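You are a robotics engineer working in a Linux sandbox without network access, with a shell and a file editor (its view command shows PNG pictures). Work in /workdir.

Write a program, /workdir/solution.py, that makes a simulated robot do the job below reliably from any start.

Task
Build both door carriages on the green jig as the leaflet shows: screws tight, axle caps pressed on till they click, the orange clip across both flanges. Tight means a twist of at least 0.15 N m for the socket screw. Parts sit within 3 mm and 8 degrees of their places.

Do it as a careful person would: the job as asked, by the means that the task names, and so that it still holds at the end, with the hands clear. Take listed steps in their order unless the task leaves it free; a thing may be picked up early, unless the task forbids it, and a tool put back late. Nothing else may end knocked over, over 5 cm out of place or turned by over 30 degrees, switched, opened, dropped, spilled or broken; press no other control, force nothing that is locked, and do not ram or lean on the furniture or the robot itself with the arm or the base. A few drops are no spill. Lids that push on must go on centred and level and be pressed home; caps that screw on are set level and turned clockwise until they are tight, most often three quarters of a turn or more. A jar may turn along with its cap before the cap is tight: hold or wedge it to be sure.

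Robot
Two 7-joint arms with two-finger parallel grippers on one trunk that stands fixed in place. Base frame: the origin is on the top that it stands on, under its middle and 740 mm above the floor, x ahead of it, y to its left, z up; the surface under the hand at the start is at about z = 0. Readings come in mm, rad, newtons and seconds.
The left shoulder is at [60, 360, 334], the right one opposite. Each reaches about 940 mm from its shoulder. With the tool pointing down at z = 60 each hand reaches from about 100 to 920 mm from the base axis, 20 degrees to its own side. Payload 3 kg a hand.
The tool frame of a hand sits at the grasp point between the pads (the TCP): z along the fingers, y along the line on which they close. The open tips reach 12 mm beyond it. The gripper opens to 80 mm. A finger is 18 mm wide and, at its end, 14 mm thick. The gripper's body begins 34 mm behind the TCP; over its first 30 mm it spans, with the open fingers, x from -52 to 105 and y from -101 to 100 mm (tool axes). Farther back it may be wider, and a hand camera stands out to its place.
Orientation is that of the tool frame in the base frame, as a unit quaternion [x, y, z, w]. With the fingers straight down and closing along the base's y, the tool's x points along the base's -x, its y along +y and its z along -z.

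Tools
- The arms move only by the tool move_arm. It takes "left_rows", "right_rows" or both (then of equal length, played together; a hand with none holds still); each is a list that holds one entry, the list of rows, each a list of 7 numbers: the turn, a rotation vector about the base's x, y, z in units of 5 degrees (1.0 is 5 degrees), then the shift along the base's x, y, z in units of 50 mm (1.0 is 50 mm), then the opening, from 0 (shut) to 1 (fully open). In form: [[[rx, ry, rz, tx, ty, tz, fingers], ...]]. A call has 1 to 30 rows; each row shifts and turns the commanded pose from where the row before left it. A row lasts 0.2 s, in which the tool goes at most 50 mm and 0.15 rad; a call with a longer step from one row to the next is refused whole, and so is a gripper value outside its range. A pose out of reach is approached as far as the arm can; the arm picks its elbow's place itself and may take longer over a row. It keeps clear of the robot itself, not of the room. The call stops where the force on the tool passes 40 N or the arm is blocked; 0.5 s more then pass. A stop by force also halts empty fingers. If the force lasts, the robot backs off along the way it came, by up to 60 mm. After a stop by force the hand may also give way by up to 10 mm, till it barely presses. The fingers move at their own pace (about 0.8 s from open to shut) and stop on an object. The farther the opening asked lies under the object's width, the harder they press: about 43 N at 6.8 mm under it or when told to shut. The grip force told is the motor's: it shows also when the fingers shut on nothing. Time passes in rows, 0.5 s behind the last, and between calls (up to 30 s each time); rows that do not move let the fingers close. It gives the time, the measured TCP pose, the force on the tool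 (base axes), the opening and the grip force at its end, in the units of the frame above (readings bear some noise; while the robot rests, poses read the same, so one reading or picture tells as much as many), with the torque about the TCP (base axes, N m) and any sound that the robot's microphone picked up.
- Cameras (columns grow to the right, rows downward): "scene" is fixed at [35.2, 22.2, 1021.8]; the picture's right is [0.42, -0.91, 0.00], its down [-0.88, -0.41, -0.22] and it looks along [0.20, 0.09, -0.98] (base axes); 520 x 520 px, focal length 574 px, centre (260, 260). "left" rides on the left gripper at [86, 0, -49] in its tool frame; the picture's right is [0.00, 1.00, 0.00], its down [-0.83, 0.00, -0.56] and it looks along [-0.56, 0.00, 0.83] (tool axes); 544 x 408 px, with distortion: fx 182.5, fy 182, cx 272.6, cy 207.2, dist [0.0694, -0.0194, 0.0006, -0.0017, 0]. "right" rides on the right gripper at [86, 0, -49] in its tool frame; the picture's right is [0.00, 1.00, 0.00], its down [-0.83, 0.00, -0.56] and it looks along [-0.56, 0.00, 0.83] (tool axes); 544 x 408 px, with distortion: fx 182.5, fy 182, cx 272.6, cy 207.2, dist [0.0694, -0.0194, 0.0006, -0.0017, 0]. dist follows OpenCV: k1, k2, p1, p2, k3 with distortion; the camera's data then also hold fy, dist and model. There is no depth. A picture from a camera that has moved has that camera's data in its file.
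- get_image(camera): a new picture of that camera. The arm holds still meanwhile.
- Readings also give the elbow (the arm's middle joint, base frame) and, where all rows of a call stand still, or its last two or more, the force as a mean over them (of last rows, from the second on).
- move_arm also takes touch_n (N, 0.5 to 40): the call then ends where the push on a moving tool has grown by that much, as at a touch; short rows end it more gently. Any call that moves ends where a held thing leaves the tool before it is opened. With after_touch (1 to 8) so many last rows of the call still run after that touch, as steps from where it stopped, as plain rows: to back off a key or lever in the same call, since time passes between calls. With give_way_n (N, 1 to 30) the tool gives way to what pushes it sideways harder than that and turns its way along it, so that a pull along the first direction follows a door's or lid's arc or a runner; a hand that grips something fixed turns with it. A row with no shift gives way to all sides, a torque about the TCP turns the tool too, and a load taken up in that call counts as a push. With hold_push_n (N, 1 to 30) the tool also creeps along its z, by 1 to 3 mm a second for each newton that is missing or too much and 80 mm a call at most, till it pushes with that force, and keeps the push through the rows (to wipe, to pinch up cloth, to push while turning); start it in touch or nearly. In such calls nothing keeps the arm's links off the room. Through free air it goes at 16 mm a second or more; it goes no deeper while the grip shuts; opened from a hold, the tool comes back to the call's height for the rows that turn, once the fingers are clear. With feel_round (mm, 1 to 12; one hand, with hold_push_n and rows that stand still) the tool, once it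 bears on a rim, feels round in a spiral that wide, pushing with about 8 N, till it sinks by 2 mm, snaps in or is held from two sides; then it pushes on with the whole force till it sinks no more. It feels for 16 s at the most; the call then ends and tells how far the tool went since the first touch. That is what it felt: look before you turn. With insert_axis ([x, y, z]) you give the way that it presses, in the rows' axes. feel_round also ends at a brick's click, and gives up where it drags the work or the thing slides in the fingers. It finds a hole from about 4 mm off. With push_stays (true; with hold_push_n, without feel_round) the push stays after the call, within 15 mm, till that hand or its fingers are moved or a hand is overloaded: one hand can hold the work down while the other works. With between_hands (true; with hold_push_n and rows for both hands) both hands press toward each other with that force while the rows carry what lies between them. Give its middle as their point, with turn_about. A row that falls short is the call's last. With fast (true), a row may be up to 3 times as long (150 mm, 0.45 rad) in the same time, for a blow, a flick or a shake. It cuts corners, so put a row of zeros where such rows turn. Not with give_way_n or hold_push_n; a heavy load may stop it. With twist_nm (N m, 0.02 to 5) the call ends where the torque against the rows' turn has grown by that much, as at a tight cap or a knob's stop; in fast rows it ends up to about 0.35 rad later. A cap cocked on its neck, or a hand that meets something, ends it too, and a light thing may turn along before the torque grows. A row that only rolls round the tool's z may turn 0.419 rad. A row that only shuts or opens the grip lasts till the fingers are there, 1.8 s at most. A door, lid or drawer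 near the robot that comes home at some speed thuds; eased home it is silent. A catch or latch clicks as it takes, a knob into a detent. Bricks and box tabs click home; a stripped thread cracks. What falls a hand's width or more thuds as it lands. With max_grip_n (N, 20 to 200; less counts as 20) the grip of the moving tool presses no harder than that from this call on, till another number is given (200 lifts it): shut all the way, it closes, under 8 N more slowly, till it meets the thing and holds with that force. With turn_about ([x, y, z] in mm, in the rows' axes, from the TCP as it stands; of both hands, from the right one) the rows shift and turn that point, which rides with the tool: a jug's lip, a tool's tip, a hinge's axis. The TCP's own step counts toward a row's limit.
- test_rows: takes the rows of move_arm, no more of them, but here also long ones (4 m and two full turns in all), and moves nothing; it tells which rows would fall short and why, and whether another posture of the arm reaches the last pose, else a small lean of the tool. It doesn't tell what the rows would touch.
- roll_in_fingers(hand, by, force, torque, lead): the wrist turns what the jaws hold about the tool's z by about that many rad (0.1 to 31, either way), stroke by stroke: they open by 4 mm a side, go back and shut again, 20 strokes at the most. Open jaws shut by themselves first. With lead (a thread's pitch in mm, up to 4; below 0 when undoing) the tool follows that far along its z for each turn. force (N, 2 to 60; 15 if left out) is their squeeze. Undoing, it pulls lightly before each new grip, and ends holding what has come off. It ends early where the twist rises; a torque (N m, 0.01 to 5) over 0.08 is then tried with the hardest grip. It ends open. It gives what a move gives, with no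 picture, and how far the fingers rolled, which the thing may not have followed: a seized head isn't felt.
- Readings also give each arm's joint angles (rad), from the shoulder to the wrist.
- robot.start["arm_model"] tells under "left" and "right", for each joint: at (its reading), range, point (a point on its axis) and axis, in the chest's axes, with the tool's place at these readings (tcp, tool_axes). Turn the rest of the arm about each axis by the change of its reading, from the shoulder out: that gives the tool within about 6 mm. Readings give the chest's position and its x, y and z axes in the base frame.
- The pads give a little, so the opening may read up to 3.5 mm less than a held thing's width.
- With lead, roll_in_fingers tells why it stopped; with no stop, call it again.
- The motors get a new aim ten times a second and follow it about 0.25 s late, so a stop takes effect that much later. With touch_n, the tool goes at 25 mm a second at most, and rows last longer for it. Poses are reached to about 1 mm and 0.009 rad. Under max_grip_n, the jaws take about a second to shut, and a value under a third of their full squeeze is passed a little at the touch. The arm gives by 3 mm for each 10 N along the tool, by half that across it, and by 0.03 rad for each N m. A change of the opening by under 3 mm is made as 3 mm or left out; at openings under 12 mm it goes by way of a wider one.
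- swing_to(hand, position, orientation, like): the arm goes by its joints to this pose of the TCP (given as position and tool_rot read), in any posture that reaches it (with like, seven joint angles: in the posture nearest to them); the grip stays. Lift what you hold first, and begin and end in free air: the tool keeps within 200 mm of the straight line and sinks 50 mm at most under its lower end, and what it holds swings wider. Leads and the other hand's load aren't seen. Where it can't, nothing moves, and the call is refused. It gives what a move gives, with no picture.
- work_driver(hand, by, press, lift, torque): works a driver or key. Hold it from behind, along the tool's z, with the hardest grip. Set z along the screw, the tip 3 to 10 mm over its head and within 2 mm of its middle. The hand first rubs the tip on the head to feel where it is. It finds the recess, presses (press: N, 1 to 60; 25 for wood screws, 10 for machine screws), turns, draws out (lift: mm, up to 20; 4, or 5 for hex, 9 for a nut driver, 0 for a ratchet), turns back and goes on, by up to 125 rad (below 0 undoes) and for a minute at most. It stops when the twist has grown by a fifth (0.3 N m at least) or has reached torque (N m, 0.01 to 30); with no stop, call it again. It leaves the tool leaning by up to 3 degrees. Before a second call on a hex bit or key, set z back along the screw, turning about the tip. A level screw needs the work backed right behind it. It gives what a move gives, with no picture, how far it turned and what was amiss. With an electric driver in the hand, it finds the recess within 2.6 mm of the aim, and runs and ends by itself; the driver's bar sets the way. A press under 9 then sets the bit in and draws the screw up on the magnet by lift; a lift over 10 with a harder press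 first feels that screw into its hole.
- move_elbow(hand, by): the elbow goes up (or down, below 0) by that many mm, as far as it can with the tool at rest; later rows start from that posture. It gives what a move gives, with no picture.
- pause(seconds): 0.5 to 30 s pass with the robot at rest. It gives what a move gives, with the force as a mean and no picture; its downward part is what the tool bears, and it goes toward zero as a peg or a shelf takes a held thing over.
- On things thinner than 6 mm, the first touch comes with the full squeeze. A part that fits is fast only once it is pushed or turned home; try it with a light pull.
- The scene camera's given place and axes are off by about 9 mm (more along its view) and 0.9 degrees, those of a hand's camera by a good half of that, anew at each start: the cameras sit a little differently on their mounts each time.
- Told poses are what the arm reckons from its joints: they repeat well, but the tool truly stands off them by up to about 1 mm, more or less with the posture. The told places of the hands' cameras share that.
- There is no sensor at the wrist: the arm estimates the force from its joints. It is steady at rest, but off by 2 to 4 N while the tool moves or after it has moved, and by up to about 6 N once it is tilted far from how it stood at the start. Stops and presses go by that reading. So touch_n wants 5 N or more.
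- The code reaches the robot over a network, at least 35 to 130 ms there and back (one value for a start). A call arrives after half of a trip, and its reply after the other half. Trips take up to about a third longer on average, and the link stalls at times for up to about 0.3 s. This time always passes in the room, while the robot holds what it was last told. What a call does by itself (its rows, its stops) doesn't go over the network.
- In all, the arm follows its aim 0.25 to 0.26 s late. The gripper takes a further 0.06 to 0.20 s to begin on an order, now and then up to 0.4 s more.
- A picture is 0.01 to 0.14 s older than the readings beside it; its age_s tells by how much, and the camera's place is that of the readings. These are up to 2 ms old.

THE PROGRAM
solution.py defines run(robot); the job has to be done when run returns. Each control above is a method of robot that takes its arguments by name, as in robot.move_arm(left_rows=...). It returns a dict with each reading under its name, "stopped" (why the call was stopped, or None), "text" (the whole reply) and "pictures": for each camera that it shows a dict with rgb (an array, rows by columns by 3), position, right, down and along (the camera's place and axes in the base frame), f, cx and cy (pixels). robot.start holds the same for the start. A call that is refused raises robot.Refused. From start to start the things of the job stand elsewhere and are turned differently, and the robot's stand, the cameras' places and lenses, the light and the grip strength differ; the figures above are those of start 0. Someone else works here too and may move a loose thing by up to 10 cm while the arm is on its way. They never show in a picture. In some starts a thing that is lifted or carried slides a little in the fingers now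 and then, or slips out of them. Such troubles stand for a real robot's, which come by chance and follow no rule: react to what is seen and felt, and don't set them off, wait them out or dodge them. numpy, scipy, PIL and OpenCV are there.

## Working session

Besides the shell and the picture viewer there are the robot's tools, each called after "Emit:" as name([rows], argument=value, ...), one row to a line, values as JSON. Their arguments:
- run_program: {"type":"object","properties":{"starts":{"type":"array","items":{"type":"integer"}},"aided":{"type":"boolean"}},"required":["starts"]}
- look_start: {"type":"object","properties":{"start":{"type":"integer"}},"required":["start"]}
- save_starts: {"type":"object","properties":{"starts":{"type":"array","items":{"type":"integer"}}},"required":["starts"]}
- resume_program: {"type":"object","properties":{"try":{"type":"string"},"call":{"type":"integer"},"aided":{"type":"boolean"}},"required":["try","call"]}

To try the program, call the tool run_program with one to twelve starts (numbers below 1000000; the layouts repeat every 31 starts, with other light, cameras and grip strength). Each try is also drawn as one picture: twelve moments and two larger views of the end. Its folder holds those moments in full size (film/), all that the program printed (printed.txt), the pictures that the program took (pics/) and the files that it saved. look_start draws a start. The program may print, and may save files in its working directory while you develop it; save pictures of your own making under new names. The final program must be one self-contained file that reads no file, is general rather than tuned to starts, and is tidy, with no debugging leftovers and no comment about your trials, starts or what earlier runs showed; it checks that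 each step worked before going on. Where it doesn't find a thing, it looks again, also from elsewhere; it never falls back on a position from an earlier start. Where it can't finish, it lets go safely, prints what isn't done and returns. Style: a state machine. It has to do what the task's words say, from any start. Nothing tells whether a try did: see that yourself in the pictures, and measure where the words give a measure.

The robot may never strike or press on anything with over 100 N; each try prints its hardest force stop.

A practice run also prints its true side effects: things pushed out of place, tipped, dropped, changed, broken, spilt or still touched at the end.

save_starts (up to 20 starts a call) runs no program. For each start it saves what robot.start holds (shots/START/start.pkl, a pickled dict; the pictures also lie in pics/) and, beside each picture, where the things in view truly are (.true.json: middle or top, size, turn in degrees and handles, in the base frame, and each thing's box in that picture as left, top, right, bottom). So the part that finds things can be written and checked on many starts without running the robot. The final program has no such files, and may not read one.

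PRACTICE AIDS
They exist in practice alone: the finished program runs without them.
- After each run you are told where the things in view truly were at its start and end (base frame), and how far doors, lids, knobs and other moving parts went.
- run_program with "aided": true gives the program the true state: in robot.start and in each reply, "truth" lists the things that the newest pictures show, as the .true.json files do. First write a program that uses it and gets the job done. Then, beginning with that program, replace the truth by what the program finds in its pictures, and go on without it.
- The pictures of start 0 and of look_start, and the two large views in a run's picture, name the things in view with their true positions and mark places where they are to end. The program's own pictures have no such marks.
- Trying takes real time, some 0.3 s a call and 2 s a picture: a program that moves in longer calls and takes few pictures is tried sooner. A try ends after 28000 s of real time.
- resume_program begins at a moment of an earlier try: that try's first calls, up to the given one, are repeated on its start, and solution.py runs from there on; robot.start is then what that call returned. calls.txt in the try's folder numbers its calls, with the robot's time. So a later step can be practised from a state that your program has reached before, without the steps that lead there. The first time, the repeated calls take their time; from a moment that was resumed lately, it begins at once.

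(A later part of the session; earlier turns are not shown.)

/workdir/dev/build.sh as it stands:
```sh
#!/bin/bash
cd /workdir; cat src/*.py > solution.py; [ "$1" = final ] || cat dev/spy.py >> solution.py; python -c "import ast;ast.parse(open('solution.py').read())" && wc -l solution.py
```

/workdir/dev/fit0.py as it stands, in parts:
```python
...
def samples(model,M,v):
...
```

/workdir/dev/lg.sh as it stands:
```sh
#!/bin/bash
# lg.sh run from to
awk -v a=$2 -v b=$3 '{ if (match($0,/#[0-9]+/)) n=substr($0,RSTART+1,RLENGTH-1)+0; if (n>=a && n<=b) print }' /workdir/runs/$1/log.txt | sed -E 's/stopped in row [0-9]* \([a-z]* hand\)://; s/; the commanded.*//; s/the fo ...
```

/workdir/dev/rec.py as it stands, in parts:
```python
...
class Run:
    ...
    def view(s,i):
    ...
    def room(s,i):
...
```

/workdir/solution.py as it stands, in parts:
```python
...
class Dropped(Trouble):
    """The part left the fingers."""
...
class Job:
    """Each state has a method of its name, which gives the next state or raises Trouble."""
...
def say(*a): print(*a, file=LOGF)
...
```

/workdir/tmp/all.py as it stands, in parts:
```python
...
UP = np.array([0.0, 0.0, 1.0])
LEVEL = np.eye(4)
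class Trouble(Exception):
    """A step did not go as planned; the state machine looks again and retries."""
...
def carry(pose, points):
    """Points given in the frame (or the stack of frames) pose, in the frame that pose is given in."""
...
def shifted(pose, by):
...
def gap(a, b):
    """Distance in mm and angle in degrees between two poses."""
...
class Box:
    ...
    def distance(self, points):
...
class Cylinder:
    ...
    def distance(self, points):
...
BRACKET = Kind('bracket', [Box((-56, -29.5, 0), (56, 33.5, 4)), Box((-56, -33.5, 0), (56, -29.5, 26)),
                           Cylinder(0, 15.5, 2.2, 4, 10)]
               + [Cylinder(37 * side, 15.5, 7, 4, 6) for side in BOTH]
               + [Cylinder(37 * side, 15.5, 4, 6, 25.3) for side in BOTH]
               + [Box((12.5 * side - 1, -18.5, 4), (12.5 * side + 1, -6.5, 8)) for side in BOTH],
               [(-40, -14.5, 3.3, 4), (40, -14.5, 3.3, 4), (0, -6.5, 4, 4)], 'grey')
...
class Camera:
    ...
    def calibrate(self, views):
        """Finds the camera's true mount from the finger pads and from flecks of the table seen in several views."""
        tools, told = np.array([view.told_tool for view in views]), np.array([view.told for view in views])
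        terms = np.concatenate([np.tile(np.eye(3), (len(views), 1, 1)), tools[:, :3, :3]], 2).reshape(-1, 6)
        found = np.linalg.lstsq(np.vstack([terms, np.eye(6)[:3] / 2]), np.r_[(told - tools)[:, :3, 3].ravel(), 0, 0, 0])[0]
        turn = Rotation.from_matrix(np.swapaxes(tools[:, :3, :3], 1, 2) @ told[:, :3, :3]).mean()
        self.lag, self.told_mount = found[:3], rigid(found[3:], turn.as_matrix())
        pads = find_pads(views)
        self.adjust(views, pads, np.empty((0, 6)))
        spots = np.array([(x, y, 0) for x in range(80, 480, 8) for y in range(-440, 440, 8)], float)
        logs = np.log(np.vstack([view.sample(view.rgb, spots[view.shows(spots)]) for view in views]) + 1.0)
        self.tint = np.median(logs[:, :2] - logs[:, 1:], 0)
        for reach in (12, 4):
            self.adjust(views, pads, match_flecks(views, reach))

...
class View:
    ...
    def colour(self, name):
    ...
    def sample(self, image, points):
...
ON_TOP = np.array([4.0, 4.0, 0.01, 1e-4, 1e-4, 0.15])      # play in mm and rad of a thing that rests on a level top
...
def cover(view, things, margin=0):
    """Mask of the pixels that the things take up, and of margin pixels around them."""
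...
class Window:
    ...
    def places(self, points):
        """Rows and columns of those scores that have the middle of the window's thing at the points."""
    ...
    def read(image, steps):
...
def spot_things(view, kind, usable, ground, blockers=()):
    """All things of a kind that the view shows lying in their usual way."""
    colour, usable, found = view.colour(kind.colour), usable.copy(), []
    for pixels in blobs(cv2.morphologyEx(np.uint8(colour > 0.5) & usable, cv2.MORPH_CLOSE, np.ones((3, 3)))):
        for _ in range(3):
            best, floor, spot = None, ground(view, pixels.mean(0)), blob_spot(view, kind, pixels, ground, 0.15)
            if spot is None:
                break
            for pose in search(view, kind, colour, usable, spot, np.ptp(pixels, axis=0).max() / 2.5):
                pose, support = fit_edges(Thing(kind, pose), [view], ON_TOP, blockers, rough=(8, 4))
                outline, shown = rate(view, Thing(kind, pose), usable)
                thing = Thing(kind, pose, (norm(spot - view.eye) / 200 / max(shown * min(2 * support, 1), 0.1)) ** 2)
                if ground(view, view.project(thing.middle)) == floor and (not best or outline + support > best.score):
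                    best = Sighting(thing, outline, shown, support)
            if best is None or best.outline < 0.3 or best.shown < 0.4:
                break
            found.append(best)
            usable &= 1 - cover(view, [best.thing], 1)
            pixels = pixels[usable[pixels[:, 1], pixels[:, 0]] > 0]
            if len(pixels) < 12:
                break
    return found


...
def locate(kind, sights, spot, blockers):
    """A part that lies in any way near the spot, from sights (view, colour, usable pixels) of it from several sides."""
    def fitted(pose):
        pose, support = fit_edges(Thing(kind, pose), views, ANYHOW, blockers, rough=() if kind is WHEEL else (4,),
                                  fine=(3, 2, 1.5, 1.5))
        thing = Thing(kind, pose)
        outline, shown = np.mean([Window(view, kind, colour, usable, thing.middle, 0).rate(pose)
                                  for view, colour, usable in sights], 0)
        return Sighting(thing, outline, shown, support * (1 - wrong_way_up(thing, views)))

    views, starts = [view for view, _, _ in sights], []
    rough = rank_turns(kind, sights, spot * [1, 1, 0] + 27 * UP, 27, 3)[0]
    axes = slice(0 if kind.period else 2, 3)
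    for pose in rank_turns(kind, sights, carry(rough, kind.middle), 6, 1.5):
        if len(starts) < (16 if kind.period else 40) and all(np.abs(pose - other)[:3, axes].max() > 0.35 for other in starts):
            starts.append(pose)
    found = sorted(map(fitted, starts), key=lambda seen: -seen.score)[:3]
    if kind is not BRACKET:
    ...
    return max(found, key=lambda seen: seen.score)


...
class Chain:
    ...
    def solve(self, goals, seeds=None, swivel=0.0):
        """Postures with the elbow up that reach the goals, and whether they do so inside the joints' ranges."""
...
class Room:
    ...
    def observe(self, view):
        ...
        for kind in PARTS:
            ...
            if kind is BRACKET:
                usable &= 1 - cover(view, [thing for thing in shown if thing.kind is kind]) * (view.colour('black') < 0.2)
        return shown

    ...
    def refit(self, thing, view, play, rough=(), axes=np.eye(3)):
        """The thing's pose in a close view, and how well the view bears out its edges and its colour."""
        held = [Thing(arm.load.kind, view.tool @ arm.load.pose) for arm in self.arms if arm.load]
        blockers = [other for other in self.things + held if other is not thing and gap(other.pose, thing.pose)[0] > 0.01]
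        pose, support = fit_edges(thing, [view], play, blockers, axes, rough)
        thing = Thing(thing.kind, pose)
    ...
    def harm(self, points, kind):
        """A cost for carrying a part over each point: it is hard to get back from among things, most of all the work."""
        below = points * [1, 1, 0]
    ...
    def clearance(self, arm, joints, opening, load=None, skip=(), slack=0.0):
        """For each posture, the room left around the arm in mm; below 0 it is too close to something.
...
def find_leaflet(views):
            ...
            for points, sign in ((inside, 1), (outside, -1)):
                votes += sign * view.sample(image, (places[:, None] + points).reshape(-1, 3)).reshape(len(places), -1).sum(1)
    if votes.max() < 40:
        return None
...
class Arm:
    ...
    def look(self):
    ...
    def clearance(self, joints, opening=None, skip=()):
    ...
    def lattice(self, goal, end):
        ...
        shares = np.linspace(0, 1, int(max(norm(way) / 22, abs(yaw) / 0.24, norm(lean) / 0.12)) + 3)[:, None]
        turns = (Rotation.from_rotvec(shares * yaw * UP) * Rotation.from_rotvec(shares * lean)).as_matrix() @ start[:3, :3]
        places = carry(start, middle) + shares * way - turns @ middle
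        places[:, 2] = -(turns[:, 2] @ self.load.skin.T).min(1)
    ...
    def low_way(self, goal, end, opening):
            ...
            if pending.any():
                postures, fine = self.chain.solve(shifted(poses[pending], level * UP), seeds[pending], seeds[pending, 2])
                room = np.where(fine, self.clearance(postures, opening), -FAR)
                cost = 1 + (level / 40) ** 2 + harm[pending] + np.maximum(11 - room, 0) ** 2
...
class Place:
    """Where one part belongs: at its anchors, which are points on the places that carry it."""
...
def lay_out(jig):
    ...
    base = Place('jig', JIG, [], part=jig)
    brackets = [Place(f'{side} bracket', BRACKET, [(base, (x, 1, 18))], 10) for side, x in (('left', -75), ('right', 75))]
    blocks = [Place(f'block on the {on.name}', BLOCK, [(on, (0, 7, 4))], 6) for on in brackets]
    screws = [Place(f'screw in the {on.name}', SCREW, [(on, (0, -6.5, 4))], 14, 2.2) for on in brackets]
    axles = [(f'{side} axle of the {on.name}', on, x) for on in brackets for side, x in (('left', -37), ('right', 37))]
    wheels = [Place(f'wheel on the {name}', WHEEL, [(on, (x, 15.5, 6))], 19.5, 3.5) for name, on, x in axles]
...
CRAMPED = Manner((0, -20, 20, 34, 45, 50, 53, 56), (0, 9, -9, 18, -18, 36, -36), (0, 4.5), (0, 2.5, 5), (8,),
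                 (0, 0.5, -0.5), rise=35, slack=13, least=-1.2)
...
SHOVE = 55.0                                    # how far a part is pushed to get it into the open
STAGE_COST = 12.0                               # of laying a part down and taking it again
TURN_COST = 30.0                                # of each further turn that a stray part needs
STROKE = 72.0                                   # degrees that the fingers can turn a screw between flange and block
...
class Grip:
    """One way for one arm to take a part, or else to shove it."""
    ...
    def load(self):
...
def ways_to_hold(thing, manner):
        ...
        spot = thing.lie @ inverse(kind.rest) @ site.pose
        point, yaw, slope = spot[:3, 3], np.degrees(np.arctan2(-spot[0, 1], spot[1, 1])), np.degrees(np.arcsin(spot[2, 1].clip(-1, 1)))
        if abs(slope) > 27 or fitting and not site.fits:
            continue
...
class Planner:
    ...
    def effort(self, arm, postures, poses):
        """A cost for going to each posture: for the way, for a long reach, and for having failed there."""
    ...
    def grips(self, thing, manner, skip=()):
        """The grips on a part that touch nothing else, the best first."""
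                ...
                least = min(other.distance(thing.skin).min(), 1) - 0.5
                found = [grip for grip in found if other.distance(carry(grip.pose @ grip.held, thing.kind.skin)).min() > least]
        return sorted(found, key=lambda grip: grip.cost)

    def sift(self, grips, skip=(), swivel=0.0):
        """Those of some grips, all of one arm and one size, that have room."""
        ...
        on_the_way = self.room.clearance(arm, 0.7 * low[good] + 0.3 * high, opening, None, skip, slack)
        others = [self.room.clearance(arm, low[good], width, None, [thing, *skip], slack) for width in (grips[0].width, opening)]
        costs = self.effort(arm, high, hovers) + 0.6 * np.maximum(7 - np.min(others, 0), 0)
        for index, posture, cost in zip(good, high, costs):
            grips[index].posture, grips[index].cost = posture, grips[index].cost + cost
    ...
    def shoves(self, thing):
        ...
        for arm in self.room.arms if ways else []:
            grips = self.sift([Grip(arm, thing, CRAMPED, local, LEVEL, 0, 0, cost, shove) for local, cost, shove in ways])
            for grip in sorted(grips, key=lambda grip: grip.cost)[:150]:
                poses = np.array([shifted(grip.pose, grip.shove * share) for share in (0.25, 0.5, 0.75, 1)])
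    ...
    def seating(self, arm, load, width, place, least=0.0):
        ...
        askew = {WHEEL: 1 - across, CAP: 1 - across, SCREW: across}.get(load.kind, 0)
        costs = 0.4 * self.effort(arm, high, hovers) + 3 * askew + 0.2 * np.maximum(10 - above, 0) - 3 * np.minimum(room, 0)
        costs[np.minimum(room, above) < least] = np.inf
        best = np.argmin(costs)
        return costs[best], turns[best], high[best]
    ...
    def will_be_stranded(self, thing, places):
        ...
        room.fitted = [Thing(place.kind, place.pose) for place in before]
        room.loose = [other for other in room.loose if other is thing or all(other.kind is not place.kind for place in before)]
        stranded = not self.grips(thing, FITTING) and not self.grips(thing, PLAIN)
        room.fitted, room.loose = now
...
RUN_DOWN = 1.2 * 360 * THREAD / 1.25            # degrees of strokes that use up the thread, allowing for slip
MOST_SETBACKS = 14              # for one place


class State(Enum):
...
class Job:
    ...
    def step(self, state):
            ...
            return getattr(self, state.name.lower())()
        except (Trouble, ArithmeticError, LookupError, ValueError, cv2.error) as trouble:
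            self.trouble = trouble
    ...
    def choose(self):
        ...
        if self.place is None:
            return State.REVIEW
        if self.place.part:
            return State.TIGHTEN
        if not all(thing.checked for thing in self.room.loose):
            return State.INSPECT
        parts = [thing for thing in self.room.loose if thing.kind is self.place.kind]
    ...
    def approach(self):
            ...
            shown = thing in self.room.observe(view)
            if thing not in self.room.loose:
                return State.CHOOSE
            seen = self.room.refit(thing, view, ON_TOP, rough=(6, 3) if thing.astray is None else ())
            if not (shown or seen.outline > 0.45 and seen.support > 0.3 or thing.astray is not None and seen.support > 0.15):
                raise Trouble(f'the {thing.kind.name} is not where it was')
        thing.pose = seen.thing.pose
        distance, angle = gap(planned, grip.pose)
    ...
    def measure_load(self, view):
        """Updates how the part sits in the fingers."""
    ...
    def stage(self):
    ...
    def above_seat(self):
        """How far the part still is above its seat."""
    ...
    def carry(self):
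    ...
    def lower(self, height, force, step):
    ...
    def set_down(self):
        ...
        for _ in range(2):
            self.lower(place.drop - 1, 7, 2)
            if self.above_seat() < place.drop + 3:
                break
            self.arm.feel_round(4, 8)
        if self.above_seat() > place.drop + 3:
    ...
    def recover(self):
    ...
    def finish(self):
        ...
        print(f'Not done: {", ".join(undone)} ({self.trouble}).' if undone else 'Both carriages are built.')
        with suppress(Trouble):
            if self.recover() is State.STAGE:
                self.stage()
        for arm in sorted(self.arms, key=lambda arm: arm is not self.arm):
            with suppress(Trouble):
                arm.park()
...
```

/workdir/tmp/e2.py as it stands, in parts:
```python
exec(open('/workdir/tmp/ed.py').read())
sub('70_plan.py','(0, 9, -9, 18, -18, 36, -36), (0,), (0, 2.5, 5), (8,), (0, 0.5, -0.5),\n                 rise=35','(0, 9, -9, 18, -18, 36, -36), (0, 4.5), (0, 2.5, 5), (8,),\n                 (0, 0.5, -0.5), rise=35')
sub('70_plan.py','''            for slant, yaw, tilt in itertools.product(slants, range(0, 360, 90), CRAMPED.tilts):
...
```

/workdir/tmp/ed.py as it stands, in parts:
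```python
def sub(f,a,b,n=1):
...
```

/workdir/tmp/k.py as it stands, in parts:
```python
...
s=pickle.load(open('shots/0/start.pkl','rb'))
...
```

```bash
cd /workdir; cat > tmp/e3.py <<'EOF'
exec(open('/workdir/tmp/ed.py').read())
sub('30_camera.py','''        found = np.linalg.lstsq(np.vstack([terms, np.eye(6)[:3] / 2]), np.r_[(told - tools)[:, :3, 3].ravel(), 0, 0, 0])[0]
''','''        spans = np.r_[(told - tools)[:, :3, 3].ravel(), 0, 0, 0]
        found = np.linalg.lstsq(np.vstack([terms, np.eye(6)[:3] / 2]), spans, rcond=None)[0]
''')
sub('40_sight.py','''    axes = slice(0 if kind.period else 2, 3)
''','''    axes, most = (slice(0, 3), 16) if kind.period else (slice(2, 3), 40)
''')
sub('40_sight.py','len(starts) < (16 if kind.period else 40) and','len(starts) < most and')
sub('55_room.py','''                usable &= 1 - cover(view, [thing for thing in shown if thing.kind is kind]) * (view.colour('black') < 0.2)
''','''                steel = cover(view, [thing for thing in shown if thing.kind is kind])
                usable &= 1 - steel * (view.colour('black') < 0.2)
''')
sub('55_room.py','''        blockers = [other for other in self.things + held if other is not thing and gap(other.pose, thing.pose)[0] > 0.01]
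''','''        blockers = [other for other in self.things + held if gap(other.pose, thing.pose)[0] > 0.01]
''')
sub('55_room.py','''"""A cost for carrying a part over each point: it is hard to get back from among things, most of all the work."""''','''"""A cost for carrying a part over each point: it is hard to get back from among things or off the work."""''')
sub('55_room.py','''                votes += sign * view.sample(image, (places[:, None] + points).reshape(-1, 3)).reshape(len(places), -1).sum(1)
''','''                samples = view.sample(image, (places[:, None] + points).reshape(-1, 3))
                votes += sign * samples.reshape(len(places), -1).sum(1)
''')
sub('60_arm.py','''        turns = (Rotation.from_rotvec(shares * yaw * UP) * Rotation.from_rotvec(shares * lean)).as_matrix() @ start[:3, :3]
''','''        spins = Rotation.from_rotvec(shares * yaw * UP) * Rotation.from_rotvec(shares * lean)
        turns = spins.as_matrix() @ start[:3, :3]
''')
sub('60_arm.py','''                postures, fine = self.chain.solve(shifted(poses[pending], level * UP), seeds[pending], seeds[pending, 2])
''','''                raised = shifted(poses[pending], level * UP)
                postures, fine = self.chain.solve(raised, seeds[pending], seeds[pending, 2])
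''')
sub('70_plan.py','''    brackets = [Place(f'{side} bracket', BRACKET, [(base, (x, 1, 18))], 10) for side, x in (('left', -75), ('right', 75))]
''','''    sides = {'left': -1, 'right': 1}
    brackets = [Place(f'{side} bracket', BRACKET, [(base, (75 * sign, 1, 18))], 10) for side, sign in sides.items()]
''')
sub('70_plan.py','''on, x) for on in brackets for side, x in (('left', -37), ('right', 37))]''','''on, 37 * sign) for on in brackets for side, sign in sides.items()]''')
sub('70_plan.py','''        point, yaw, slope = spot[:3, 3], np.degrees(np.arctan2(-spot[0, 1], spot[1, 1])), np.degrees(np.arcsin(spot[2, 1].clip(-1, 1)))
''','''        point, across = spot[:3, 3], spot[:3, 1]
        yaw, slope = np.degrees([np.arctan2(-across[0], across[1]), np.arcsin(across[2].clip(-1, 1))])
''')
sub('70_plan.py','''                found = [grip for grip in found if other.distance(carry(grip.pose @ grip.held, thing.kind.skin)).min() > least]
''','''                found = [grip for grip in found if other.distance(carry(grip.pose, grip.load.skin)).min() > least]
''')
sub('70_plan.py','''        others = [self.room.clearance(arm, low[good], width, None, [thing, *skip], slack) for width in (grips[0].width, opening)]
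''','''        others = [self.room.clearance(arm, low[good], width, None, [thing, *skip], slack)
                  for width in (grips[0].width, opening)]
''')
sub('70_plan.py','''            grips = self.sift([Grip(arm, thing, CRAMPED, local, LEVEL, 0, 0, cost, shove) for local, cost, shove in ways])
            for grip in sorted(grips, key=lambda grip: grip.cost)[:150]:''','''            grips = [Grip(arm, thing, CRAMPED, local, LEVEL, 0, 0, cost, shove) for local, cost, shove in ways]
            for grip in sorted(self.sift(grips), key=lambda grip: grip.cost)[:150]:''')
sub('70_plan.py','''        costs = 0.4 * self.effort(arm, high, hovers) + 3 * askew + 0.2 * np.maximum(10 - above, 0) - 3 * np.minimum(room, 0)
''','''        costs = 0.4 * self.effort(arm, high, hovers) + 3 * askew
        costs += 0.2 * np.maximum(10 - above, 0) - 3 * np.minimum(room, 0)
''')
sub('70_plan.py','''        room.loose = [other for other in room.loose if other is thing or all(other.kind is not place.kind for place in before)]
''','''        used = {place.kind for place in before}
        room.loose = [other for other in room.loose if other is thing or other.kind not in used]
''')
sub('70_plan.py','''STAGE_COST = 12.0                               # of''','''STAGE_COST = 12.0                               # cost of''')
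sub('70_plan.py','''TURN_COST = 30.0                                # of''','''TURN_COST = 30.0                                # cost of''')
sub('90_job.py','''            if thing not in self.room.loose:
                return State.CHOOSE
            seen = self.room.refit(thing, view, ON_TOP, rough=(6, 3) if thing.astray is None else ())
            if not (shown or seen.outline > 0.45 and seen.support > 0.3 or thing.astray is not None and seen.support > 0.15):
                raise''','''            seen = self.room.refit(thing, view, ON_TOP, rough=(6, 3) if thing.astray is None else ())
            fits = seen.outline > 0.45 and seen.support > 0.3 if thing.astray is None else seen.support > 0.15
            if thing not in self.room.loose or not (shown or fits):
                raise''')
sub('90_job.py','''MOST_SETBACKS = 14              # for one place
''','''MOST_SETBACKS = 20              # for one place; a detour counts as a part of one
MISHAPS = (Trouble, ArithmeticError, LookupError, ValueError, cv2.error)
''')
sub('90_job.py','''        except (Trouble, ArithmeticError, LookupError, ValueError, cv2.error) as trouble:''','''        except MISHAPS as trouble:''')
sub('90_job.py','''            return State.REVIEW
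        if self.place.part:''','''            return State.REVIEW
        self.setbacks[self.place] += 0.03
        if self.setbacks[self.place] > MOST_SETBACKS:
            raise Trouble(f'too many tries for the {self.place.name}')
        if self.place.part:''')
sub('90_job.py','''            self.lower(place.drop - 1, 7, 2)
            if self.above_seat() < place.drop + 3:''','''            self.lower(place.drop - 1, 7, 2)
            if self.above_seat() > place.drop + 3:
                self.measure_load(self.arm.look())
            if self.above_seat() < place.drop + 3:''')
sub('90_job.py','''        with suppress(Trouble):
            if self.recover() is State.STAGE:
                self.stage()
        for arm in sorted(self.arms, key=lambda arm: arm is not self.arm):
            with suppress(Trouble):''','''        for _ in range(3):
            with suppress(*MISHAPS):
                if self.recover() is State.STAGE:
                    self.stage()
                break
        for arm in sorted(self.arms, key=lambda arm: arm is not self.arm):
            with suppress(*MISHAPS):''')
EOF
python tmp/e3.py; cat src/*.py > tmp/all.py; python dev/lint.py; python -c "import numpy; print(numpy.__version__)"; grep -n "is_gone" -B3 -A6 src/55_room.py | head -30
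```

```text
unused: ['run', '__init__', 'survey', 'choose', 'inspect', 'approach', 'pick', 'press', 'check', 'tighten', 'review', 'finish', '_']
edges {'eye'}
2463 lines; over 120: 0
2.3.5
93-                known.remove(same)
94-                shown.append(same)
95-            for thing in known:
96:                if self.is_gone(thing, view, usable):
97-                    self.loose.remove(thing)
98-                    self.traces.append(thing.middle)
99-            if kind is BRACKET:
100-                steel = cover(view, [thing for thing in shown if thing.kind is kind])
101-                usable &= 1 - steel * (view.colour('black') < 0.2)
102-        return shown
--
151-        on_jig = top.distance(carry(inverse(self.jig.pose), view.land(pixel, top.high[2] + 6)[0] - 6 * UP)) < 0.1
152-        return top.high[2] if on_jig else 0.0
153-
154:    def is_gone(self, thing, view, usable):
155-        """Whether the view looks well at the thing's place and does not show it there."""
156-        if norm(thing.middle - view.eye) > 330 or not view.shows(thing.middle[None])[0]:
157-            return False
158-        others = [other for other in self.loose if other is not thing and other.hides(thing.middle[None], view.eye)[0]]
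159-        outline, shown = rate(view, thing, usable)
160-        return not others and shown > 0.7 and outline < (0.4 if norm(thing.middle - view.eye) < 200 else 0.1)
```

```bash
cd /workdir; cat > tmp/x4.py <<'EOF'

# ---- experiment: caps let go before they click
XC = {'n': 0}
_snap = Job.snap_on
def snap_on(s):
    XC['n'] += 1
    if XC['n'] in (1, 3):
        if XC['n'] == 3: s.lower(0, 7, 2)
        if s.unclicked:
            say('  XX cap let go at', round(s.above_seat(), 1)); s.arm.grip(23); raise Dropped('forced')
    _snap(s)
Job.snap_on = snap_on
EOF
dev/build.sh; cat tmp/x4.py >> solution.py
```

```text
2555 solution.py
```

Emit:
run_program(starts=[44,45,46,47,48,49,51,33], aided=true)

```text
start 44: the program ran to its end; ended at 1059 s after 774 calls; force stops 2, the hardest at 40 N; side effects: none; picture: runs/044_start44/film.png
truly, at the start (base frame, mm): roller bracket middle [157.0, 93.0, 13.0], turned 168.0 degrees; anti-jump block middle [453.0, -268.0, 11.0], turned 84.0 degrees; door wheel middle [190.0, 277.0, 6.0], turned -109.0 degrees; door wheel middle [335.0, 308.0, 6.0], turned -171.0 degrees; roller bracket middle [459.0, 8.0, 13.0], turned 16.0 degrees; anti-jump block middle [446.0, -175.0, 11.0], turned 172.0 degrees; door wheel middle [242.0, 351.0, 6.0], turned -169.0 degrees; door wheel middle [323.0, 374.0, 6.0], turned -158.0 degrees; pair clip middle [201.0, -121.0, 9.0], turned 115.0 degrees; socket screw middle [194.0, -250.0, 5.0], turned -57.0 degrees; axle cap middle [134.0, -436.0, 6.0], turned -58.0 degrees; axle cap middle [308.0, -490.0, 6.0], turned -19.0 degrees; socket screw middle [225.0, -294.0, 6.0], turned 34.0 degrees; axle cap middle [400.0, -66.0, 6.0], turned 96.0 degrees; axle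 cap middle [344.0, -433.0, 6.0], turned 150.0 degrees; hex key middle [347.0, -357.0, 54.0], turned -95.0 degrees
truly, at the end (base frame, mm): roller bracket middle [316.0, 55.0, 31.0], turned -90.0 degrees; anti-jump block middle [324.0, -95.0, 33.0], turned -90.0 degrees; door wheel middle [331.0, -133.0, 30.0], turned -35.0 degrees; door wheel middle [332.0, 92.0, 30.0], turned 99.0 degrees; roller bracket middle [316.0, -95.0, 31.0], turned -90.0 degrees; anti-jump block middle [323.0, 55.0, 33.0], turned -89.0 degrees; door wheel middle [333.0, -58.0, 30.0], turned 176.0 degrees; door wheel middle [332.0, 17.0, 30.0], turned 157.0 degrees; pair clip middle [285.0, -20.0, 42.0], turned 91.0 degrees; socket screw middle [310.0, -95.0, 31.0], turned -42.0 degrees; axle cap middle [332.0, 18.0, 43.0], turned -146.0 degrees; axle cap middle [332.0, -58.0, 44.0], turned 86.0 degrees; socket screw middle [310.0, 55.0, 31.0], turned -42.0 degrees; axle cap middle [332.0, 92.0, 44.0], turned 20.0 degrees; axle cap middle [332.0, -132.0, 43.0], turned 133.0 degrees; screw holder middle [351.0, -308.0, 16.0], turned -95.0 degrees
Both carriages are built.
clock 1059 real 1672 cpu 65 calls 774 stage 6 search 0 inspect 1 shove 0 approach 25
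#58 APPROACH bracket: the cap is not where it was

start 45: the program ran to its end; ended at 1177 s after 852 calls; force stops 1, the hardest at 40 N; side effects: none; picture: runs/044_start45/film.png
truly, at the start (base frame, mm): roller bracket middle [458.0, 136.0, 13.0], turned 109.0 degrees; anti-jump block middle [609.0, -177.0, 11.0], turned 134.0 degrees; door wheel middle [430.0, 315.0, 6.0], turned -57.0 degrees; door wheel middle [283.0, 399.0, 6.0], turned -134.0 degrees; roller bracket middle [207.0, 485.0, 13.0], turned -14.0 degrees; anti-jump block middle [350.0, -154.0, 11.0], turned -74.0 degrees; door wheel middle [424.0, 429.0, 6.0], turned 40.0 degrees; door wheel middle [119.0, 255.0, 6.0], turned 6.0 degrees; pair clip middle [217.0, -70.0, 9.0], turned 68.0 degrees; socket screw middle [223.0, -297.0, 5.0], turned -126.0 degrees; axle cap middle [343.0, -208.0, 6.0], turned 8.0 degrees; axle cap middle [150.0, -271.0, 6.0], turned 84.0 degrees; socket screw middle [317.0, 115.0, 24.0], turned 84.0 degrees; axle cap middle [504.0, -27.0, 6.0], turned -90.0 degrees; leaflet middle [641.0, 111.0, 133.0], turned -91.0 degrees; leaflet middle [931.0, 80.0, 133.0], turned 90.0 degrees
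truly, at the end (base frame, mm): roller bracket middle [316.0, 5.0, 31.0], turned -90.0 degrees; anti-jump block middle [324.0, 5.0, 33.0], turned -89.0 degrees; door wheel middle [333.0, 118.0, 30.0], turned -72.0 degrees; door wheel middle [332.0, -32.0, 30.0], turned 61.0 degrees; roller bracket middle [317.0, 155.0, 31.0], turned -90.0 degrees; anti-jump block middle [324.0, 155.0, 33.0], turned -89.0 degrees; door wheel middle [332.0, 43.0, 30.0], turned -66.0 degrees; pair clip middle [285.0, 81.0, 42.0], turned 89.0 degrees; socket screw middle [310.0, 5.0, 31.0], turned -33.0 degrees; axle cap middle [332.0, 118.0, 43.0], turned 24.0 degrees; axle cap middle [332.0, 42.0, 43.0], turned 40.0 degrees; socket screw middle [310.0, 155.0, 31.0], turned -3.0 degrees; axle cap middle [332.0, -32.0, 43.0], turned -137.0 degrees; hex key middle [362.0, -365.0, 54.0], turned -108.0 degrees; screw holder middle [377.0, -318.0, 16.0], turned -108.0 degrees
Both carriages are built.
clock 1177 real 1832 cpu 73 calls 850 stage 10 search 2 inspect 3 shove 0 approach 31
#138 CARRY bracket: the part left the fingers
#210 APPROACH block: the block is not where it was
#413 STAGE screw: the part left the fingers
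#660 APPROACH wheel: swing_to was refused: it found no way there; nothing moved
#665 APPROACH wheel: swing_to was refused: it found no way there; nothing moved

start 46: the program ran to its end; ended at 1164 s after 848 calls; force stops 0; side effects: none; picture: runs/044_start46/film.png
truly, at the start (base frame, mm): roller bracket middle [454.0, 182.0, 13.0], turned -123.0 degrees; anti-jump block middle [156.0, -186.0, 11.0], turned -85.0 degrees; door wheel middle [386.0, 287.0, 6.0], turned 20.0 degrees; door wheel middle [433.0, -7.0, 6.0], turned -71.0 degrees; roller bracket middle [252.0, 305.0, 13.0], turned -55.0 degrees; anti-jump block middle [546.0, -424.0, 11.0], turned 61.0 degrees; door wheel middle [335.0, 93.0, 6.0], turned 144.0 degrees; door wheel middle [162.0, 70.0, 6.0], turned -8.0 degrees; pair clip middle [377.0, -342.0, 9.0], turned 51.0 degrees; socket screw middle [299.0, -487.0, 5.0], turned -108.0 degrees; axle cap middle [218.0, -274.0, 6.0], turned 68.0 degrees; axle cap middle [102.0, -507.0, 6.0], turned 104.0 degrees; socket screw middle [393.0, -272.0, 5.0], turned 2.0 degrees; axle cap middle [267.0, -424.0, 6.0], turned -68.0 degrees; axle cap middle [198.0, -369.0, 6.0], turned -20.0 degrees; leaflet middle [632.0, -168.0, 133.0], turned -92.0 degrees
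truly, at the end (base frame, mm): roller bracket middle [316.0, -45.0, 31.0], turned -90.0 degrees; anti-jump block middle [323.0, -45.0, 33.0], turned -90.0 degrees; door wheel middle [332.0, -231.0, 30.0], turned 30.0 degrees; door wheel middle [332.0, -8.0, 30.0], turned 139.0 degrees; roller bracket middle [317.0, -195.0, 31.0], turned -90.0 degrees; anti-jump block middle [323.0, -194.0, 33.0], turned -90.0 degrees; door wheel middle [331.0, -82.0, 30.0], turned 129.0 degrees; door wheel middle [332.0, -157.0, 30.0], turned -98.0 degrees; pair clip middle [285.0, -119.0, 42.0], turned 90.0 degrees; socket screw middle [310.0, -195.0, 31.0], turned -35.0 degrees; axle cap middle [332.0, -8.0, 43.0], turned 83.0 degrees; axle cap middle [332.0, -158.0, 44.0], turned -89.0 degrees; socket screw middle [310.0, -45.0, 31.0], turned -6.0 degrees; axle cap middle [332.0, -82.0, 43.0], turned -79.0 degrees; axle cap middle [332.0, -231.0, 43.0], turned 40.0 degrees; hex key middle [399.0, -536.0, 54.0], turned -92.0 degrees
Both carriages are built.
clock 1164 real 1727 cpu 66 calls 847 stage 7 search 3 inspect 3 shove 0 approach 30
#80 APPROACH bracket: swing_to was refused: it found no way there; nothing moved
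#86 APPROACH bracket: the bracket is not where it was
#152 CARRY block: the part left the fingers
#571 CARRY wheel: the part left the fingers

start 47: the program ran to its end; ended at 1116 s after 792 calls; force stops 0; side effects: none; picture: runs/044_start47/film.png
truly, at the start (base frame, mm): roller bracket middle [208.0, 79.0, 13.0], turned -91.0 degrees; door wheel middle [104.0, 139.0, 6.0], turned 55.0 degrees; door wheel middle [223.0, 494.0, 6.0], turned -26.0 degrees; roller bracket middle [481.0, 47.0, 13.0], turned 100.0 degrees; anti-jump block middle [228.0, -32.0, 11.0], turned 158.0 degrees; door wheel middle [347.0, 239.0, 6.0], turned -18.0 degrees; door wheel middle [406.0, 313.0, 6.0], turned 160.0 degrees; pair clip middle [426.0, -96.0, 9.0], turned -44.0 degrees; socket screw middle [218.0, -204.0, 6.0], turned -92.0 degrees; axle cap middle [221.0, -139.0, 6.0], turned 99.0 degrees; axle cap middle [320.0, -392.0, 6.0], turned 105.0 degrees; socket screw middle [209.0, -252.0, 5.0], turned -58.0 degrees; axle cap middle [343.0, -488.0, 6.0], turned -151.0 degrees; axle cap middle [336.0, -289.0, 6.0], turned 145.0 degrees; leaflet middle [638.0, -35.0, 133.0], turned -90.0 degrees
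truly, at the end (base frame, mm): roller bracket middle [316.0, 55.0, 31.0], turned -90.0 degrees; anti-jump block middle [324.0, -96.0, 33.0], turned -90.0 degrees; door wheel middle [332.0, -59.0, 30.0], turned -74.0 degrees; door wheel middle [332.0, -133.0, 30.0], turned -103.0 degrees; roller bracket middle [316.0, -95.0, 31.0], turned -90.0 degrees; anti-jump block middle [323.0, 56.0, 33.0], turned -90.0 degrees; door wheel middle [332.0, 92.0, 30.0], turned 42.0 degrees; door wheel middle [332.0, 18.0, 30.0], turned 129.0 degrees; pair clip middle [285.0, -20.0, 42.0], turned -90.0 degrees; socket screw middle [310.0, 55.0, 31.0], turned 8.0 degrees; axle cap middle [332.0, -58.0, 43.0], turned 22.0 degrees; axle cap middle [332.0, -132.0, 43.0], turned -164.0 degrees; socket screw middle [310.0, -95.0, 31.0], turned -30.0 degrees; axle cap middle [332.0, 92.0, 43.0], turned -116.0 degrees; axle cap middle [332.0, 18.0, 43.0], turned -167.0 degrees; hex key middle [435.0, -407.0, 54.0], turned -110.0 degrees
Both carriages are built.
clock 1116 real 1709 cpu 78 calls 791 stage 6 search 1 inspect 3 shove 2 approach 25
#368 STAGE screw: swing_to was refused: it found no way there; nothing moved
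#561 APPROACH wheel: the right arm fell short
#574 CARRY wheel: the part left the fingers

start 48: the program ran to its end; ended at 1021 s after 721 calls; force stops 0; side effects: none; picture: runs/044_start48/film.png
truly, at the start (base frame, mm): roller bracket middle [247.0, 258.0, 13.0], turned 63.0 degrees; anti-jump block middle [407.0, -569.0, 11.0], turned 96.0 degrees; door wheel middle [518.0, 99.0, 6.0], turned -64.0 degrees; door wheel middle [273.0, 113.0, 6.0], turned 119.0 degrees; roller bracket middle [132.0, -90.0, 13.0], turned -98.0 degrees; anti-jump block middle [184.0, -201.0, 11.0], turned -32.0 degrees; door wheel middle [355.0, 91.0, 6.0], turned 101.0 degrees; door wheel middle [371.0, 419.0, 6.0], turned -57.0 degrees; pair clip middle [228.0, -470.0, 9.0], turned -65.0 degrees; socket screw middle [385.0, -152.0, 5.0], turned -130.0 degrees; axle cap middle [300.0, -511.0, 6.0], turned -103.0 degrees; axle cap middle [422.0, -301.0, 6.0], turned -5.0 degrees; socket screw middle [396.0, -340.0, 5.0], turned -110.0 degrees; axle cap middle [381.0, -299.0, 6.0], turned 119.0 degrees; axle cap middle [299.0, -374.0, 6.0], turned 124.0 degrees; hex key middle [470.0, -453.0, 54.0], turned -64.0 degrees
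truly, at the end (base frame, mm): roller bracket middle [317.0, -45.0, 31.0], turned -90.0 degrees; anti-jump block middle [323.0, -194.0, 33.0], turned -90.0 degrees; door wheel middle [332.0, -8.0, 30.0], turned 146.0 degrees; door wheel middle [332.0, -158.0, 30.0], turned 105.0 degrees; roller bracket middle [316.0, -195.0, 31.0], turned -90.0 degrees; anti-jump block middle [324.0, -45.0, 33.0], turned -90.0 degrees; door wheel middle [332.0, -82.0, 30.0], turned 71.0 degrees; door wheel middle [332.0, -231.0, 30.0], turned -147.0 degrees; pair clip middle [285.0, -120.0, 42.0], turned -90.0 degrees; socket screw middle [310.0, -45.0, 31.0], turned -4.0 degrees; axle cap middle [332.0, -158.0, 43.0], turned 8.0 degrees; axle cap middle [332.0, -82.0, 43.0], turned -6.0 degrees; socket screw middle [310.0, -195.0, 31.0], turned -3.0 degrees; axle cap middle [332.0, -8.0, 43.0], turned 44.0 degrees; axle cap middle [332.0, -232.0, 43.0], turned 75.0 degrees; hex key middle [470.0, -453.0, 54.0], turned -64.0 degrees
Both carriages are built.
clock 1020 real 1604 cpu 57 calls 721 stage 4 search 0 inspect 2 shove 1 approach 20
#59 APPROACH bracket: the screw is not where it was

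start 49: the program ran to its end; ended at 985 s after 731 calls; force stops 0; side effects: none; picture: runs/044_start49/film.png
truly, at the start (base frame, mm): roller bracket middle [202.0, 197.0, 13.0], turned 10.0 degrees; anti-jump block middle [220.0, -324.0, 11.0], turned 8.0 degrees; door wheel middle [456.0, -3.0, 6.0], turned -174.0 degrees; door wheel middle [158.0, 77.0, 6.0], turned -39.0 degrees; roller bracket middle [376.0, 119.0, 13.0], turned -91.0 degrees; anti-jump block middle [129.0, -474.0, 11.0], turned -36.0 degrees; door wheel middle [390.0, 244.0, 6.0], turned 19.0 degrees; door wheel middle [201.0, 344.0, 6.0], turned -85.0 degrees; pair clip middle [153.0, -153.0, 9.0], turned 171.0 degrees; socket screw middle [402.0, -330.0, 5.0], turned -135.0 degrees; axle cap middle [214.0, -454.0, 6.0], turned -42.0 degrees; axle cap middle [213.0, -238.0, 6.0], turned -40.0 degrees; socket screw middle [418.0, -172.0, 5.0], turned -86.0 degrees; axle cap middle [473.0, -79.0, 6.0], turned 101.0 degrees; axle cap middle [362.0, -369.0, 6.0], turned 168.0 degrees; leaflet middle [613.0, -184.0, 133.0], turned -89.0 degrees
truly, at the end (base frame, mm): roller bracket middle [316.0, -194.0, 31.0], turned -90.0 degrees; anti-jump block middle [324.0, -45.0, 33.0], turned -90.0 degrees; door wheel middle [332.0, -8.0, 30.0], turned 66.0 degrees; door wheel middle [332.0, -157.0, 30.0], turned -21.0 degrees; roller bracket middle [317.0, -45.0, 31.0], turned -90.0 degrees; anti-jump block middle [323.0, -194.0, 33.0], turned -90.0 degrees; door wheel middle [332.0, -81.0, 30.0], turned -27.0 degrees; door wheel middle [332.0, -231.0, 30.0], turned -175.0 degrees; pair clip middle [285.0, -119.0, 42.0], turned -90.0 degrees; socket screw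 middle [310.0, -45.0, 31.0], turned -31.0 degrees; axle cap middle [332.0, -231.0, 43.0], turned 76.0 degrees; axle cap middle [332.0, -82.0, 43.0], turned 50.0 degrees; socket screw middle [310.0, -195.0, 31.0], turned 2.0 degrees; axle cap middle [332.0, -8.0, 43.0], turned 27.0 degrees; axle cap middle [332.0, -157.0, 43.0], turned -177.0 degrees; hex key middle [377.0, -556.0, 54.0], turned -88.0 degrees
Both carriages are built.
clock 985 real 1548 cpu 50 calls 731 stage 6 search 0 inspect 0 shove 0 approach 23

start 51: the program ran to its end; ended at 1205 s after 799 calls; force stops 2, the hardest at 40 N; side effects: none; picture: runs/044_start51/film.png
truly, at the start (base frame, mm): roller bracket middle [454.0, 110.0, 13.0], turned 75.0 degrees; anti-jump block middle [486.0, -11.0, 11.0], turned -72.0 degrees; door wheel middle [261.0, 463.0, 6.0], turned 170.0 degrees; door wheel middle [373.0, 568.0, 6.0], turned -175.0 degrees; roller bracket middle [474.0, 392.0, 13.0], turned -27.0 degrees; anti-jump block middle [416.0, 4.0, 11.0], turned -152.0 degrees; door wheel middle [302.0, 283.0, 6.0], turned -103.0 degrees; door wheel middle [440.0, 247.0, 6.0], turned 139.0 degrees; pair clip middle [94.0, -149.0, 9.0], turned 75.0 degrees; leaflet middle [645.0, 70.0, 133.0], turned -91.0 degrees; leaflet middle [931.0, 80.0, 133.0], turned 90.0 degrees
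truly, at the end (base frame, mm): roller bracket middle [316.0, 5.0, 31.0], turned -90.0 degrees; anti-jump block middle [324.0, 155.0, 33.0], turned -90.0 degrees; door wheel middle [332.0, -32.0, 30.0], turned 156.0 degrees; door wheel middle [332.0, 118.0, 30.0], turned 130.0 degrees; roller bracket middle [316.0, 155.0, 31.0], turned -90.0 degrees; anti-jump block middle [323.0, 5.0, 33.0], turned -90.0 degrees; door wheel middle [332.0, 43.0, 30.0], turned -147.0 degrees; door wheel middle [332.0, 192.0, 30.0], turned 162.0 degrees; pair clip middle [285.0, 81.0, 42.0], turned 90.0 degrees; axle cap middle [332.0, 43.0, 43.0], turned -80.0 degrees; axle cap middle [332.0, 192.0, 43.0], turned 160.0 degrees; axle cap middle [332.0, 118.0, 43.0], turned 176.0 degrees; axle cap middle [332.0, -31.0, 43.0], turned -57.0 degrees
Both carriages are built.
clock 1204 real 1883 cpu 71 calls 799 stage 6 search 0 inspect 2 shove 1 approach 25

start 33: the program ran to its end; ended at 1027 s after 774 calls; force stops 0; side effects: none; picture: runs/044_start33/film.png
truly, at the start (base frame, mm): roller bracket middle [363.0, 513.0, 13.0], turned -34.0 degrees; anti-jump block middle [227.0, 121.0, 11.0], turned -23.0 degrees; door wheel middle [201.0, 190.0, 6.0], turned -92.0 degrees; door wheel middle [235.0, 496.0, 6.0], turned -63.0 degrees; roller bracket middle [490.0, 376.0, 13.0], turned -79.0 degrees; anti-jump block middle [575.0, -232.0, 11.0], turned -45.0 degrees; door wheel middle [439.0, 252.0, 6.0], turned 44.0 degrees; door wheel middle [228.0, 593.0, 6.0], turned 23.0 degrees; pair clip middle [363.0, -119.0, 9.0], turned 11.0 degrees; axle cap middle [262.0, -260.0, 6.0], turned -7.0 degrees; axle cap middle [424.0, -2.0, 6.0], turned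 -58.0 degrees; leaflet middle [614.0, 49.0, 133.0], turned -92.0 degrees; hex key middle [416.0, -379.0, 54.0], turned -72.0 degrees
truly, at the end (base frame, mm): roller bracket middle [316.0, 155.0, 31.0], turned -90.0 degrees; anti-jump block middle [324.0, 5.0, 33.0], turned -90.0 degrees; door wheel middle [332.0, 192.0, 30.0], turned -32.0 degrees; door wheel middle [332.0, -32.0, 30.0], turned -153.0 degrees; roller bracket middle [317.0, 5.0, 31.0], turned -90.0 degrees; anti-jump block middle [323.0, 155.0, 33.0], turned -90.0 degrees; door wheel middle [332.0, 118.0, 30.0], turned 45.0 degrees; door wheel middle [332.0, 42.0, 30.0], turned -128.0 degrees; pair clip middle [285.0, 80.0, 42.0], turned 90.0 degrees; socket screw middle [310.0, 155.0, 31.0], turned -8.0 degrees; axle cap middle [332.0, 118.0, 43.0], turned 20.0 degrees; axle cap middle [332.0, -32.0, 43.0], turned 137.0 degrees; socket screw middle [310.0, 5.0, 31.0], turned -3.0 degrees; axle cap middle [332.0, 192.0, 43.0], turned -105.0 degrees; axle cap middle [332.0, 42.0, 44.0], turned -173.0 degrees; hex key middle [416.0, -379.0, 54.0], turned -72.0 degrees
Both carriages are built.
clock 1027 real 1578 cpu 69 calls 773 stage 7 search 0 inspect 2 shove 2 approach 25
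#709 CARRY cap: swing_to was refused: it found no way there; nothing moved
```

```bash
cd /workdir; for s in 44 45 46 47 48 49 51 33; do echo "-- $s XX: $(grep -c 'XX cap' runs/044_start$s/log.txt) PRESS: $(grep -c '^== PRESS' runs/044_start$s/log.txt)"; grep -n "passed its limit" runs/044_start$s/log.txt | cut -c1-170; done; n=$(grep -m1 -A1 "XX cap" runs/044_start49/log.txt | grep -o "#[0-9]*" | tr -d '#'); dev/lg.sh 044_start49 $((n-3)) $((n+22))
```

```text
-- 44 XX: 2 PRESS: 1
428:      #297 441.0 move_ r n=1  at [310.4, 55.4, 52.8] F[-1.0, -1.0, 1.2] op 10.6 T[0.11, 0.0, 0.03] g43.0 ['stopped in row 1 (right hand): the force on the tool passed
617:      #456 652.6 move_ r n=1  at [310.1, -95.1, 52.5] F[-1.8, -0.6, 3.6] op 10.2 T[-0.02, 0.02, 0.11] g43.5 ['stopped in row 1 (right hand): the force on the tool pas
-- 45 XX: 2 PRESS: 2
510:      #348 488.1 move_ l n=1  at [310.4, 154.7, 52.3] F[-1.5, 2.0, 2.4] op 10.4 T[-0.07, -0.21, 0.19] g32.1 ['stopped in row 1 (left hand): the force on the tool pass
-- 46 XX: 2 PRESS: 2
-- 47 XX: 2 PRESS: 2
-- 48 XX: 2 PRESS: 2
-- 49 XX: 2 PRESS: 2
-- 51 XX: 2 PRESS: 2
96:      #82 152.7 move_ r n=15 {'touch_n': 9} at [58.0, -154.3, 19.4] F[0.6, -0.4, 0.4] op 0.2  ['stopped in row 10 (right hand): the force on the tool passed its limit 
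786:      #582 901.0 move_ l n=3 {'hold_push_n': 8, 'feel_round': 4} at [331.5, 120.1, 40.2] F[0.9, 0.0, 0.7] op 32.4  ['the left tool went since the first touch: [-1.0, 
-- 33 XX: 2 PRESS: 2
 #585 797.4 l n=2  at [331.8,-7,62.5] F[-1.8,0.2,-0.4] op 14.4  
== FIT cap on the left axle of the left bracket #585
 #586 look l [95]
 refit cap ['STEADY'] moved [0,0,-0.1] turn [0,0,0] sup 0.58 out 0.90 fill 1.00 -> [331.2,-7.7,53] -75.2 TRUE d=[0.8,0.7,1] yaw=25.0 tilt=0
 refit cap ['SLID'] moved [0,0,-0.2] turn [0,0,0] sup 0.58 out 0.90 fill 1.00 -> [331.2,-7.8,52.9] -75.2 TRUE d=[0.8,0.8,1.1] yaw=25.0 tilt=0
 refit bracket ['SETTLED'] moved [0,-0.1,0] turn [0,0,0] sup 0.56 out 0.62 fill 0.90 -> [316.1,-45,31] -90.1 TRUE d=[-0.1,0,0] yaw=-90.0 tilt=0
 #587 798.5 l n=2  at [332.3,-7.8,62.5] F[-1.4,0.9,-1.2] op 14.4  
 XX cap let go at 11.0
 #588 800.0 l n=1  at [332.3,-7.8,62.5] F[-1.3,0.9,-1.1] op 22.4  
 #589 800.8 l n=1  at [332.3,-7.8,62.5] F[-1.3,0.9,-1.2] op 22.4  
 #590 802.5 l n=6  at [331.9,-7.2,102.2] F[-0.9,-1.4,-1.9] op 22.4  
== CHECK cap on the left axle of the left bracket #590
 #591 look l [96]
 refit cap ['SETTLED'] moved [0.3,1,0] turn [0,0,0] sup 0.69 out 0.80 fill 1.00 -> [331.9,-7,44.1] -90.1 TRUE d=[0.1,-1,-0.1] yaw=27.0 tilt=0
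== PRESS cap on the left axle of the left bracket #591
 #592 803.8 l n=3  at [332.1,-8.1,96.5] F[-2.3,-0.6,-1.8] op 12.4  
 #593 804.8 l n=1  at [332.1,-8.1,96.5] F[-2.4,-0.7,-1.8] op 0.0  
 #594 806.0 l n=3  at [332.2,-7.4,73.5] F[-0.6,-0.7,-1] op 0.0  
 #595 809.3 l n=14 {'touch_n': 30} at [332.5,-8.3,60.5] F[-3.1,4.4,16.2] op 0.0  ['heard: snap']
 #596 810.1 l n=1  at [332.3,-7.5,60.8] F[-0.2,0.5,0.6] op 0.0  
 #597 811.4 l n=4  at [331.8,-7.3,101.5] F[-1.4,-1,-2.1] op 0.0  
 #598 812.5 l n=1  at [332.3,-7.6,101.4] F[-1.6,-1,-2.2] op 40.0  
== CHECK cap on the left axle of the left bracket #598
 #599 look l [97]
 refit cap ['SETTLED'] moved [-0.1,0.5,0] turn [0,0,0] sup 0.71 out 0.79 fill 1.00 -> [331.6,-7.5,42.1] -90.1 TRUE d=[0.4,-0.5,0.9] yaw=27.0 tilt=0
== CHOOSE cap on the left axle of the left bracket #599
 grip cap [212.8,-239.1,5.1] left direct=True yaw -180 tilt -0 shove False astray False at [0,0,14.5] w 16 op 31.0 cost 2.2 cpu 0.7
== APPROACH cap on the right axle of the left bracket #599
 #600 test every row is in reach
 #601 816.8 l n=14  at [213.1,-239,69.4] F[-0.1,0.4,-1.9] op 31.2  
 #602 818.2 swing l n=0  at [213,-238.6,69.7] F[0.3,-0.2,-1.5] op 31.2  
 #603 test every row is in reach
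 #604 look l [98]
 refit cap ['ON_TOP'] moved [0,0,0] turn [0,0,0] sup 0.72 out 0.88 fill 1.00 -> [213.4,-238.7,5.1] 0.0 TRUE d=[-0.4,0.7,0.9] yaw=-40.0 tilt=0
== PICK cap on the right axle of the left bracket #604
 #605 819.6 l n=3  at [214.2,-239,38.2] F[-1.8,-0.2,-0.3] op 31.2  
 #606 820.6 l n=2  at [214.1,-238.7,38.3] F[-2.3,0.3,-1.1] op 31.2  
 #607 822.3 l n=6 {'touch_n': 9} at [213.8,-238.3,14.2] F[-1.1,-0.7,-1.2] op 31.2  
 #608 823.3 l n=1  at [213.9,-238.2,14.1] F[-1.3,-0.7,-0.6] op 15.2  
 #609 look l [99]
 refit cap ['GRIPPED'] moved [-0.4,0,0] turn [0,0,0] sup 0.56 out 0.91 fill 1.00 -> [213,-238.4,5.1] 0.0 TRUE d=[0,0.4,0.9] yaw=-40.0 tilt=0
 #610 824.5 l n=3  at [214.1,-238.5,36.3] F[-1.4,-0.4,-0.6] op 15.2  
== CARRY cap on the right axle of the left bracket #610
```

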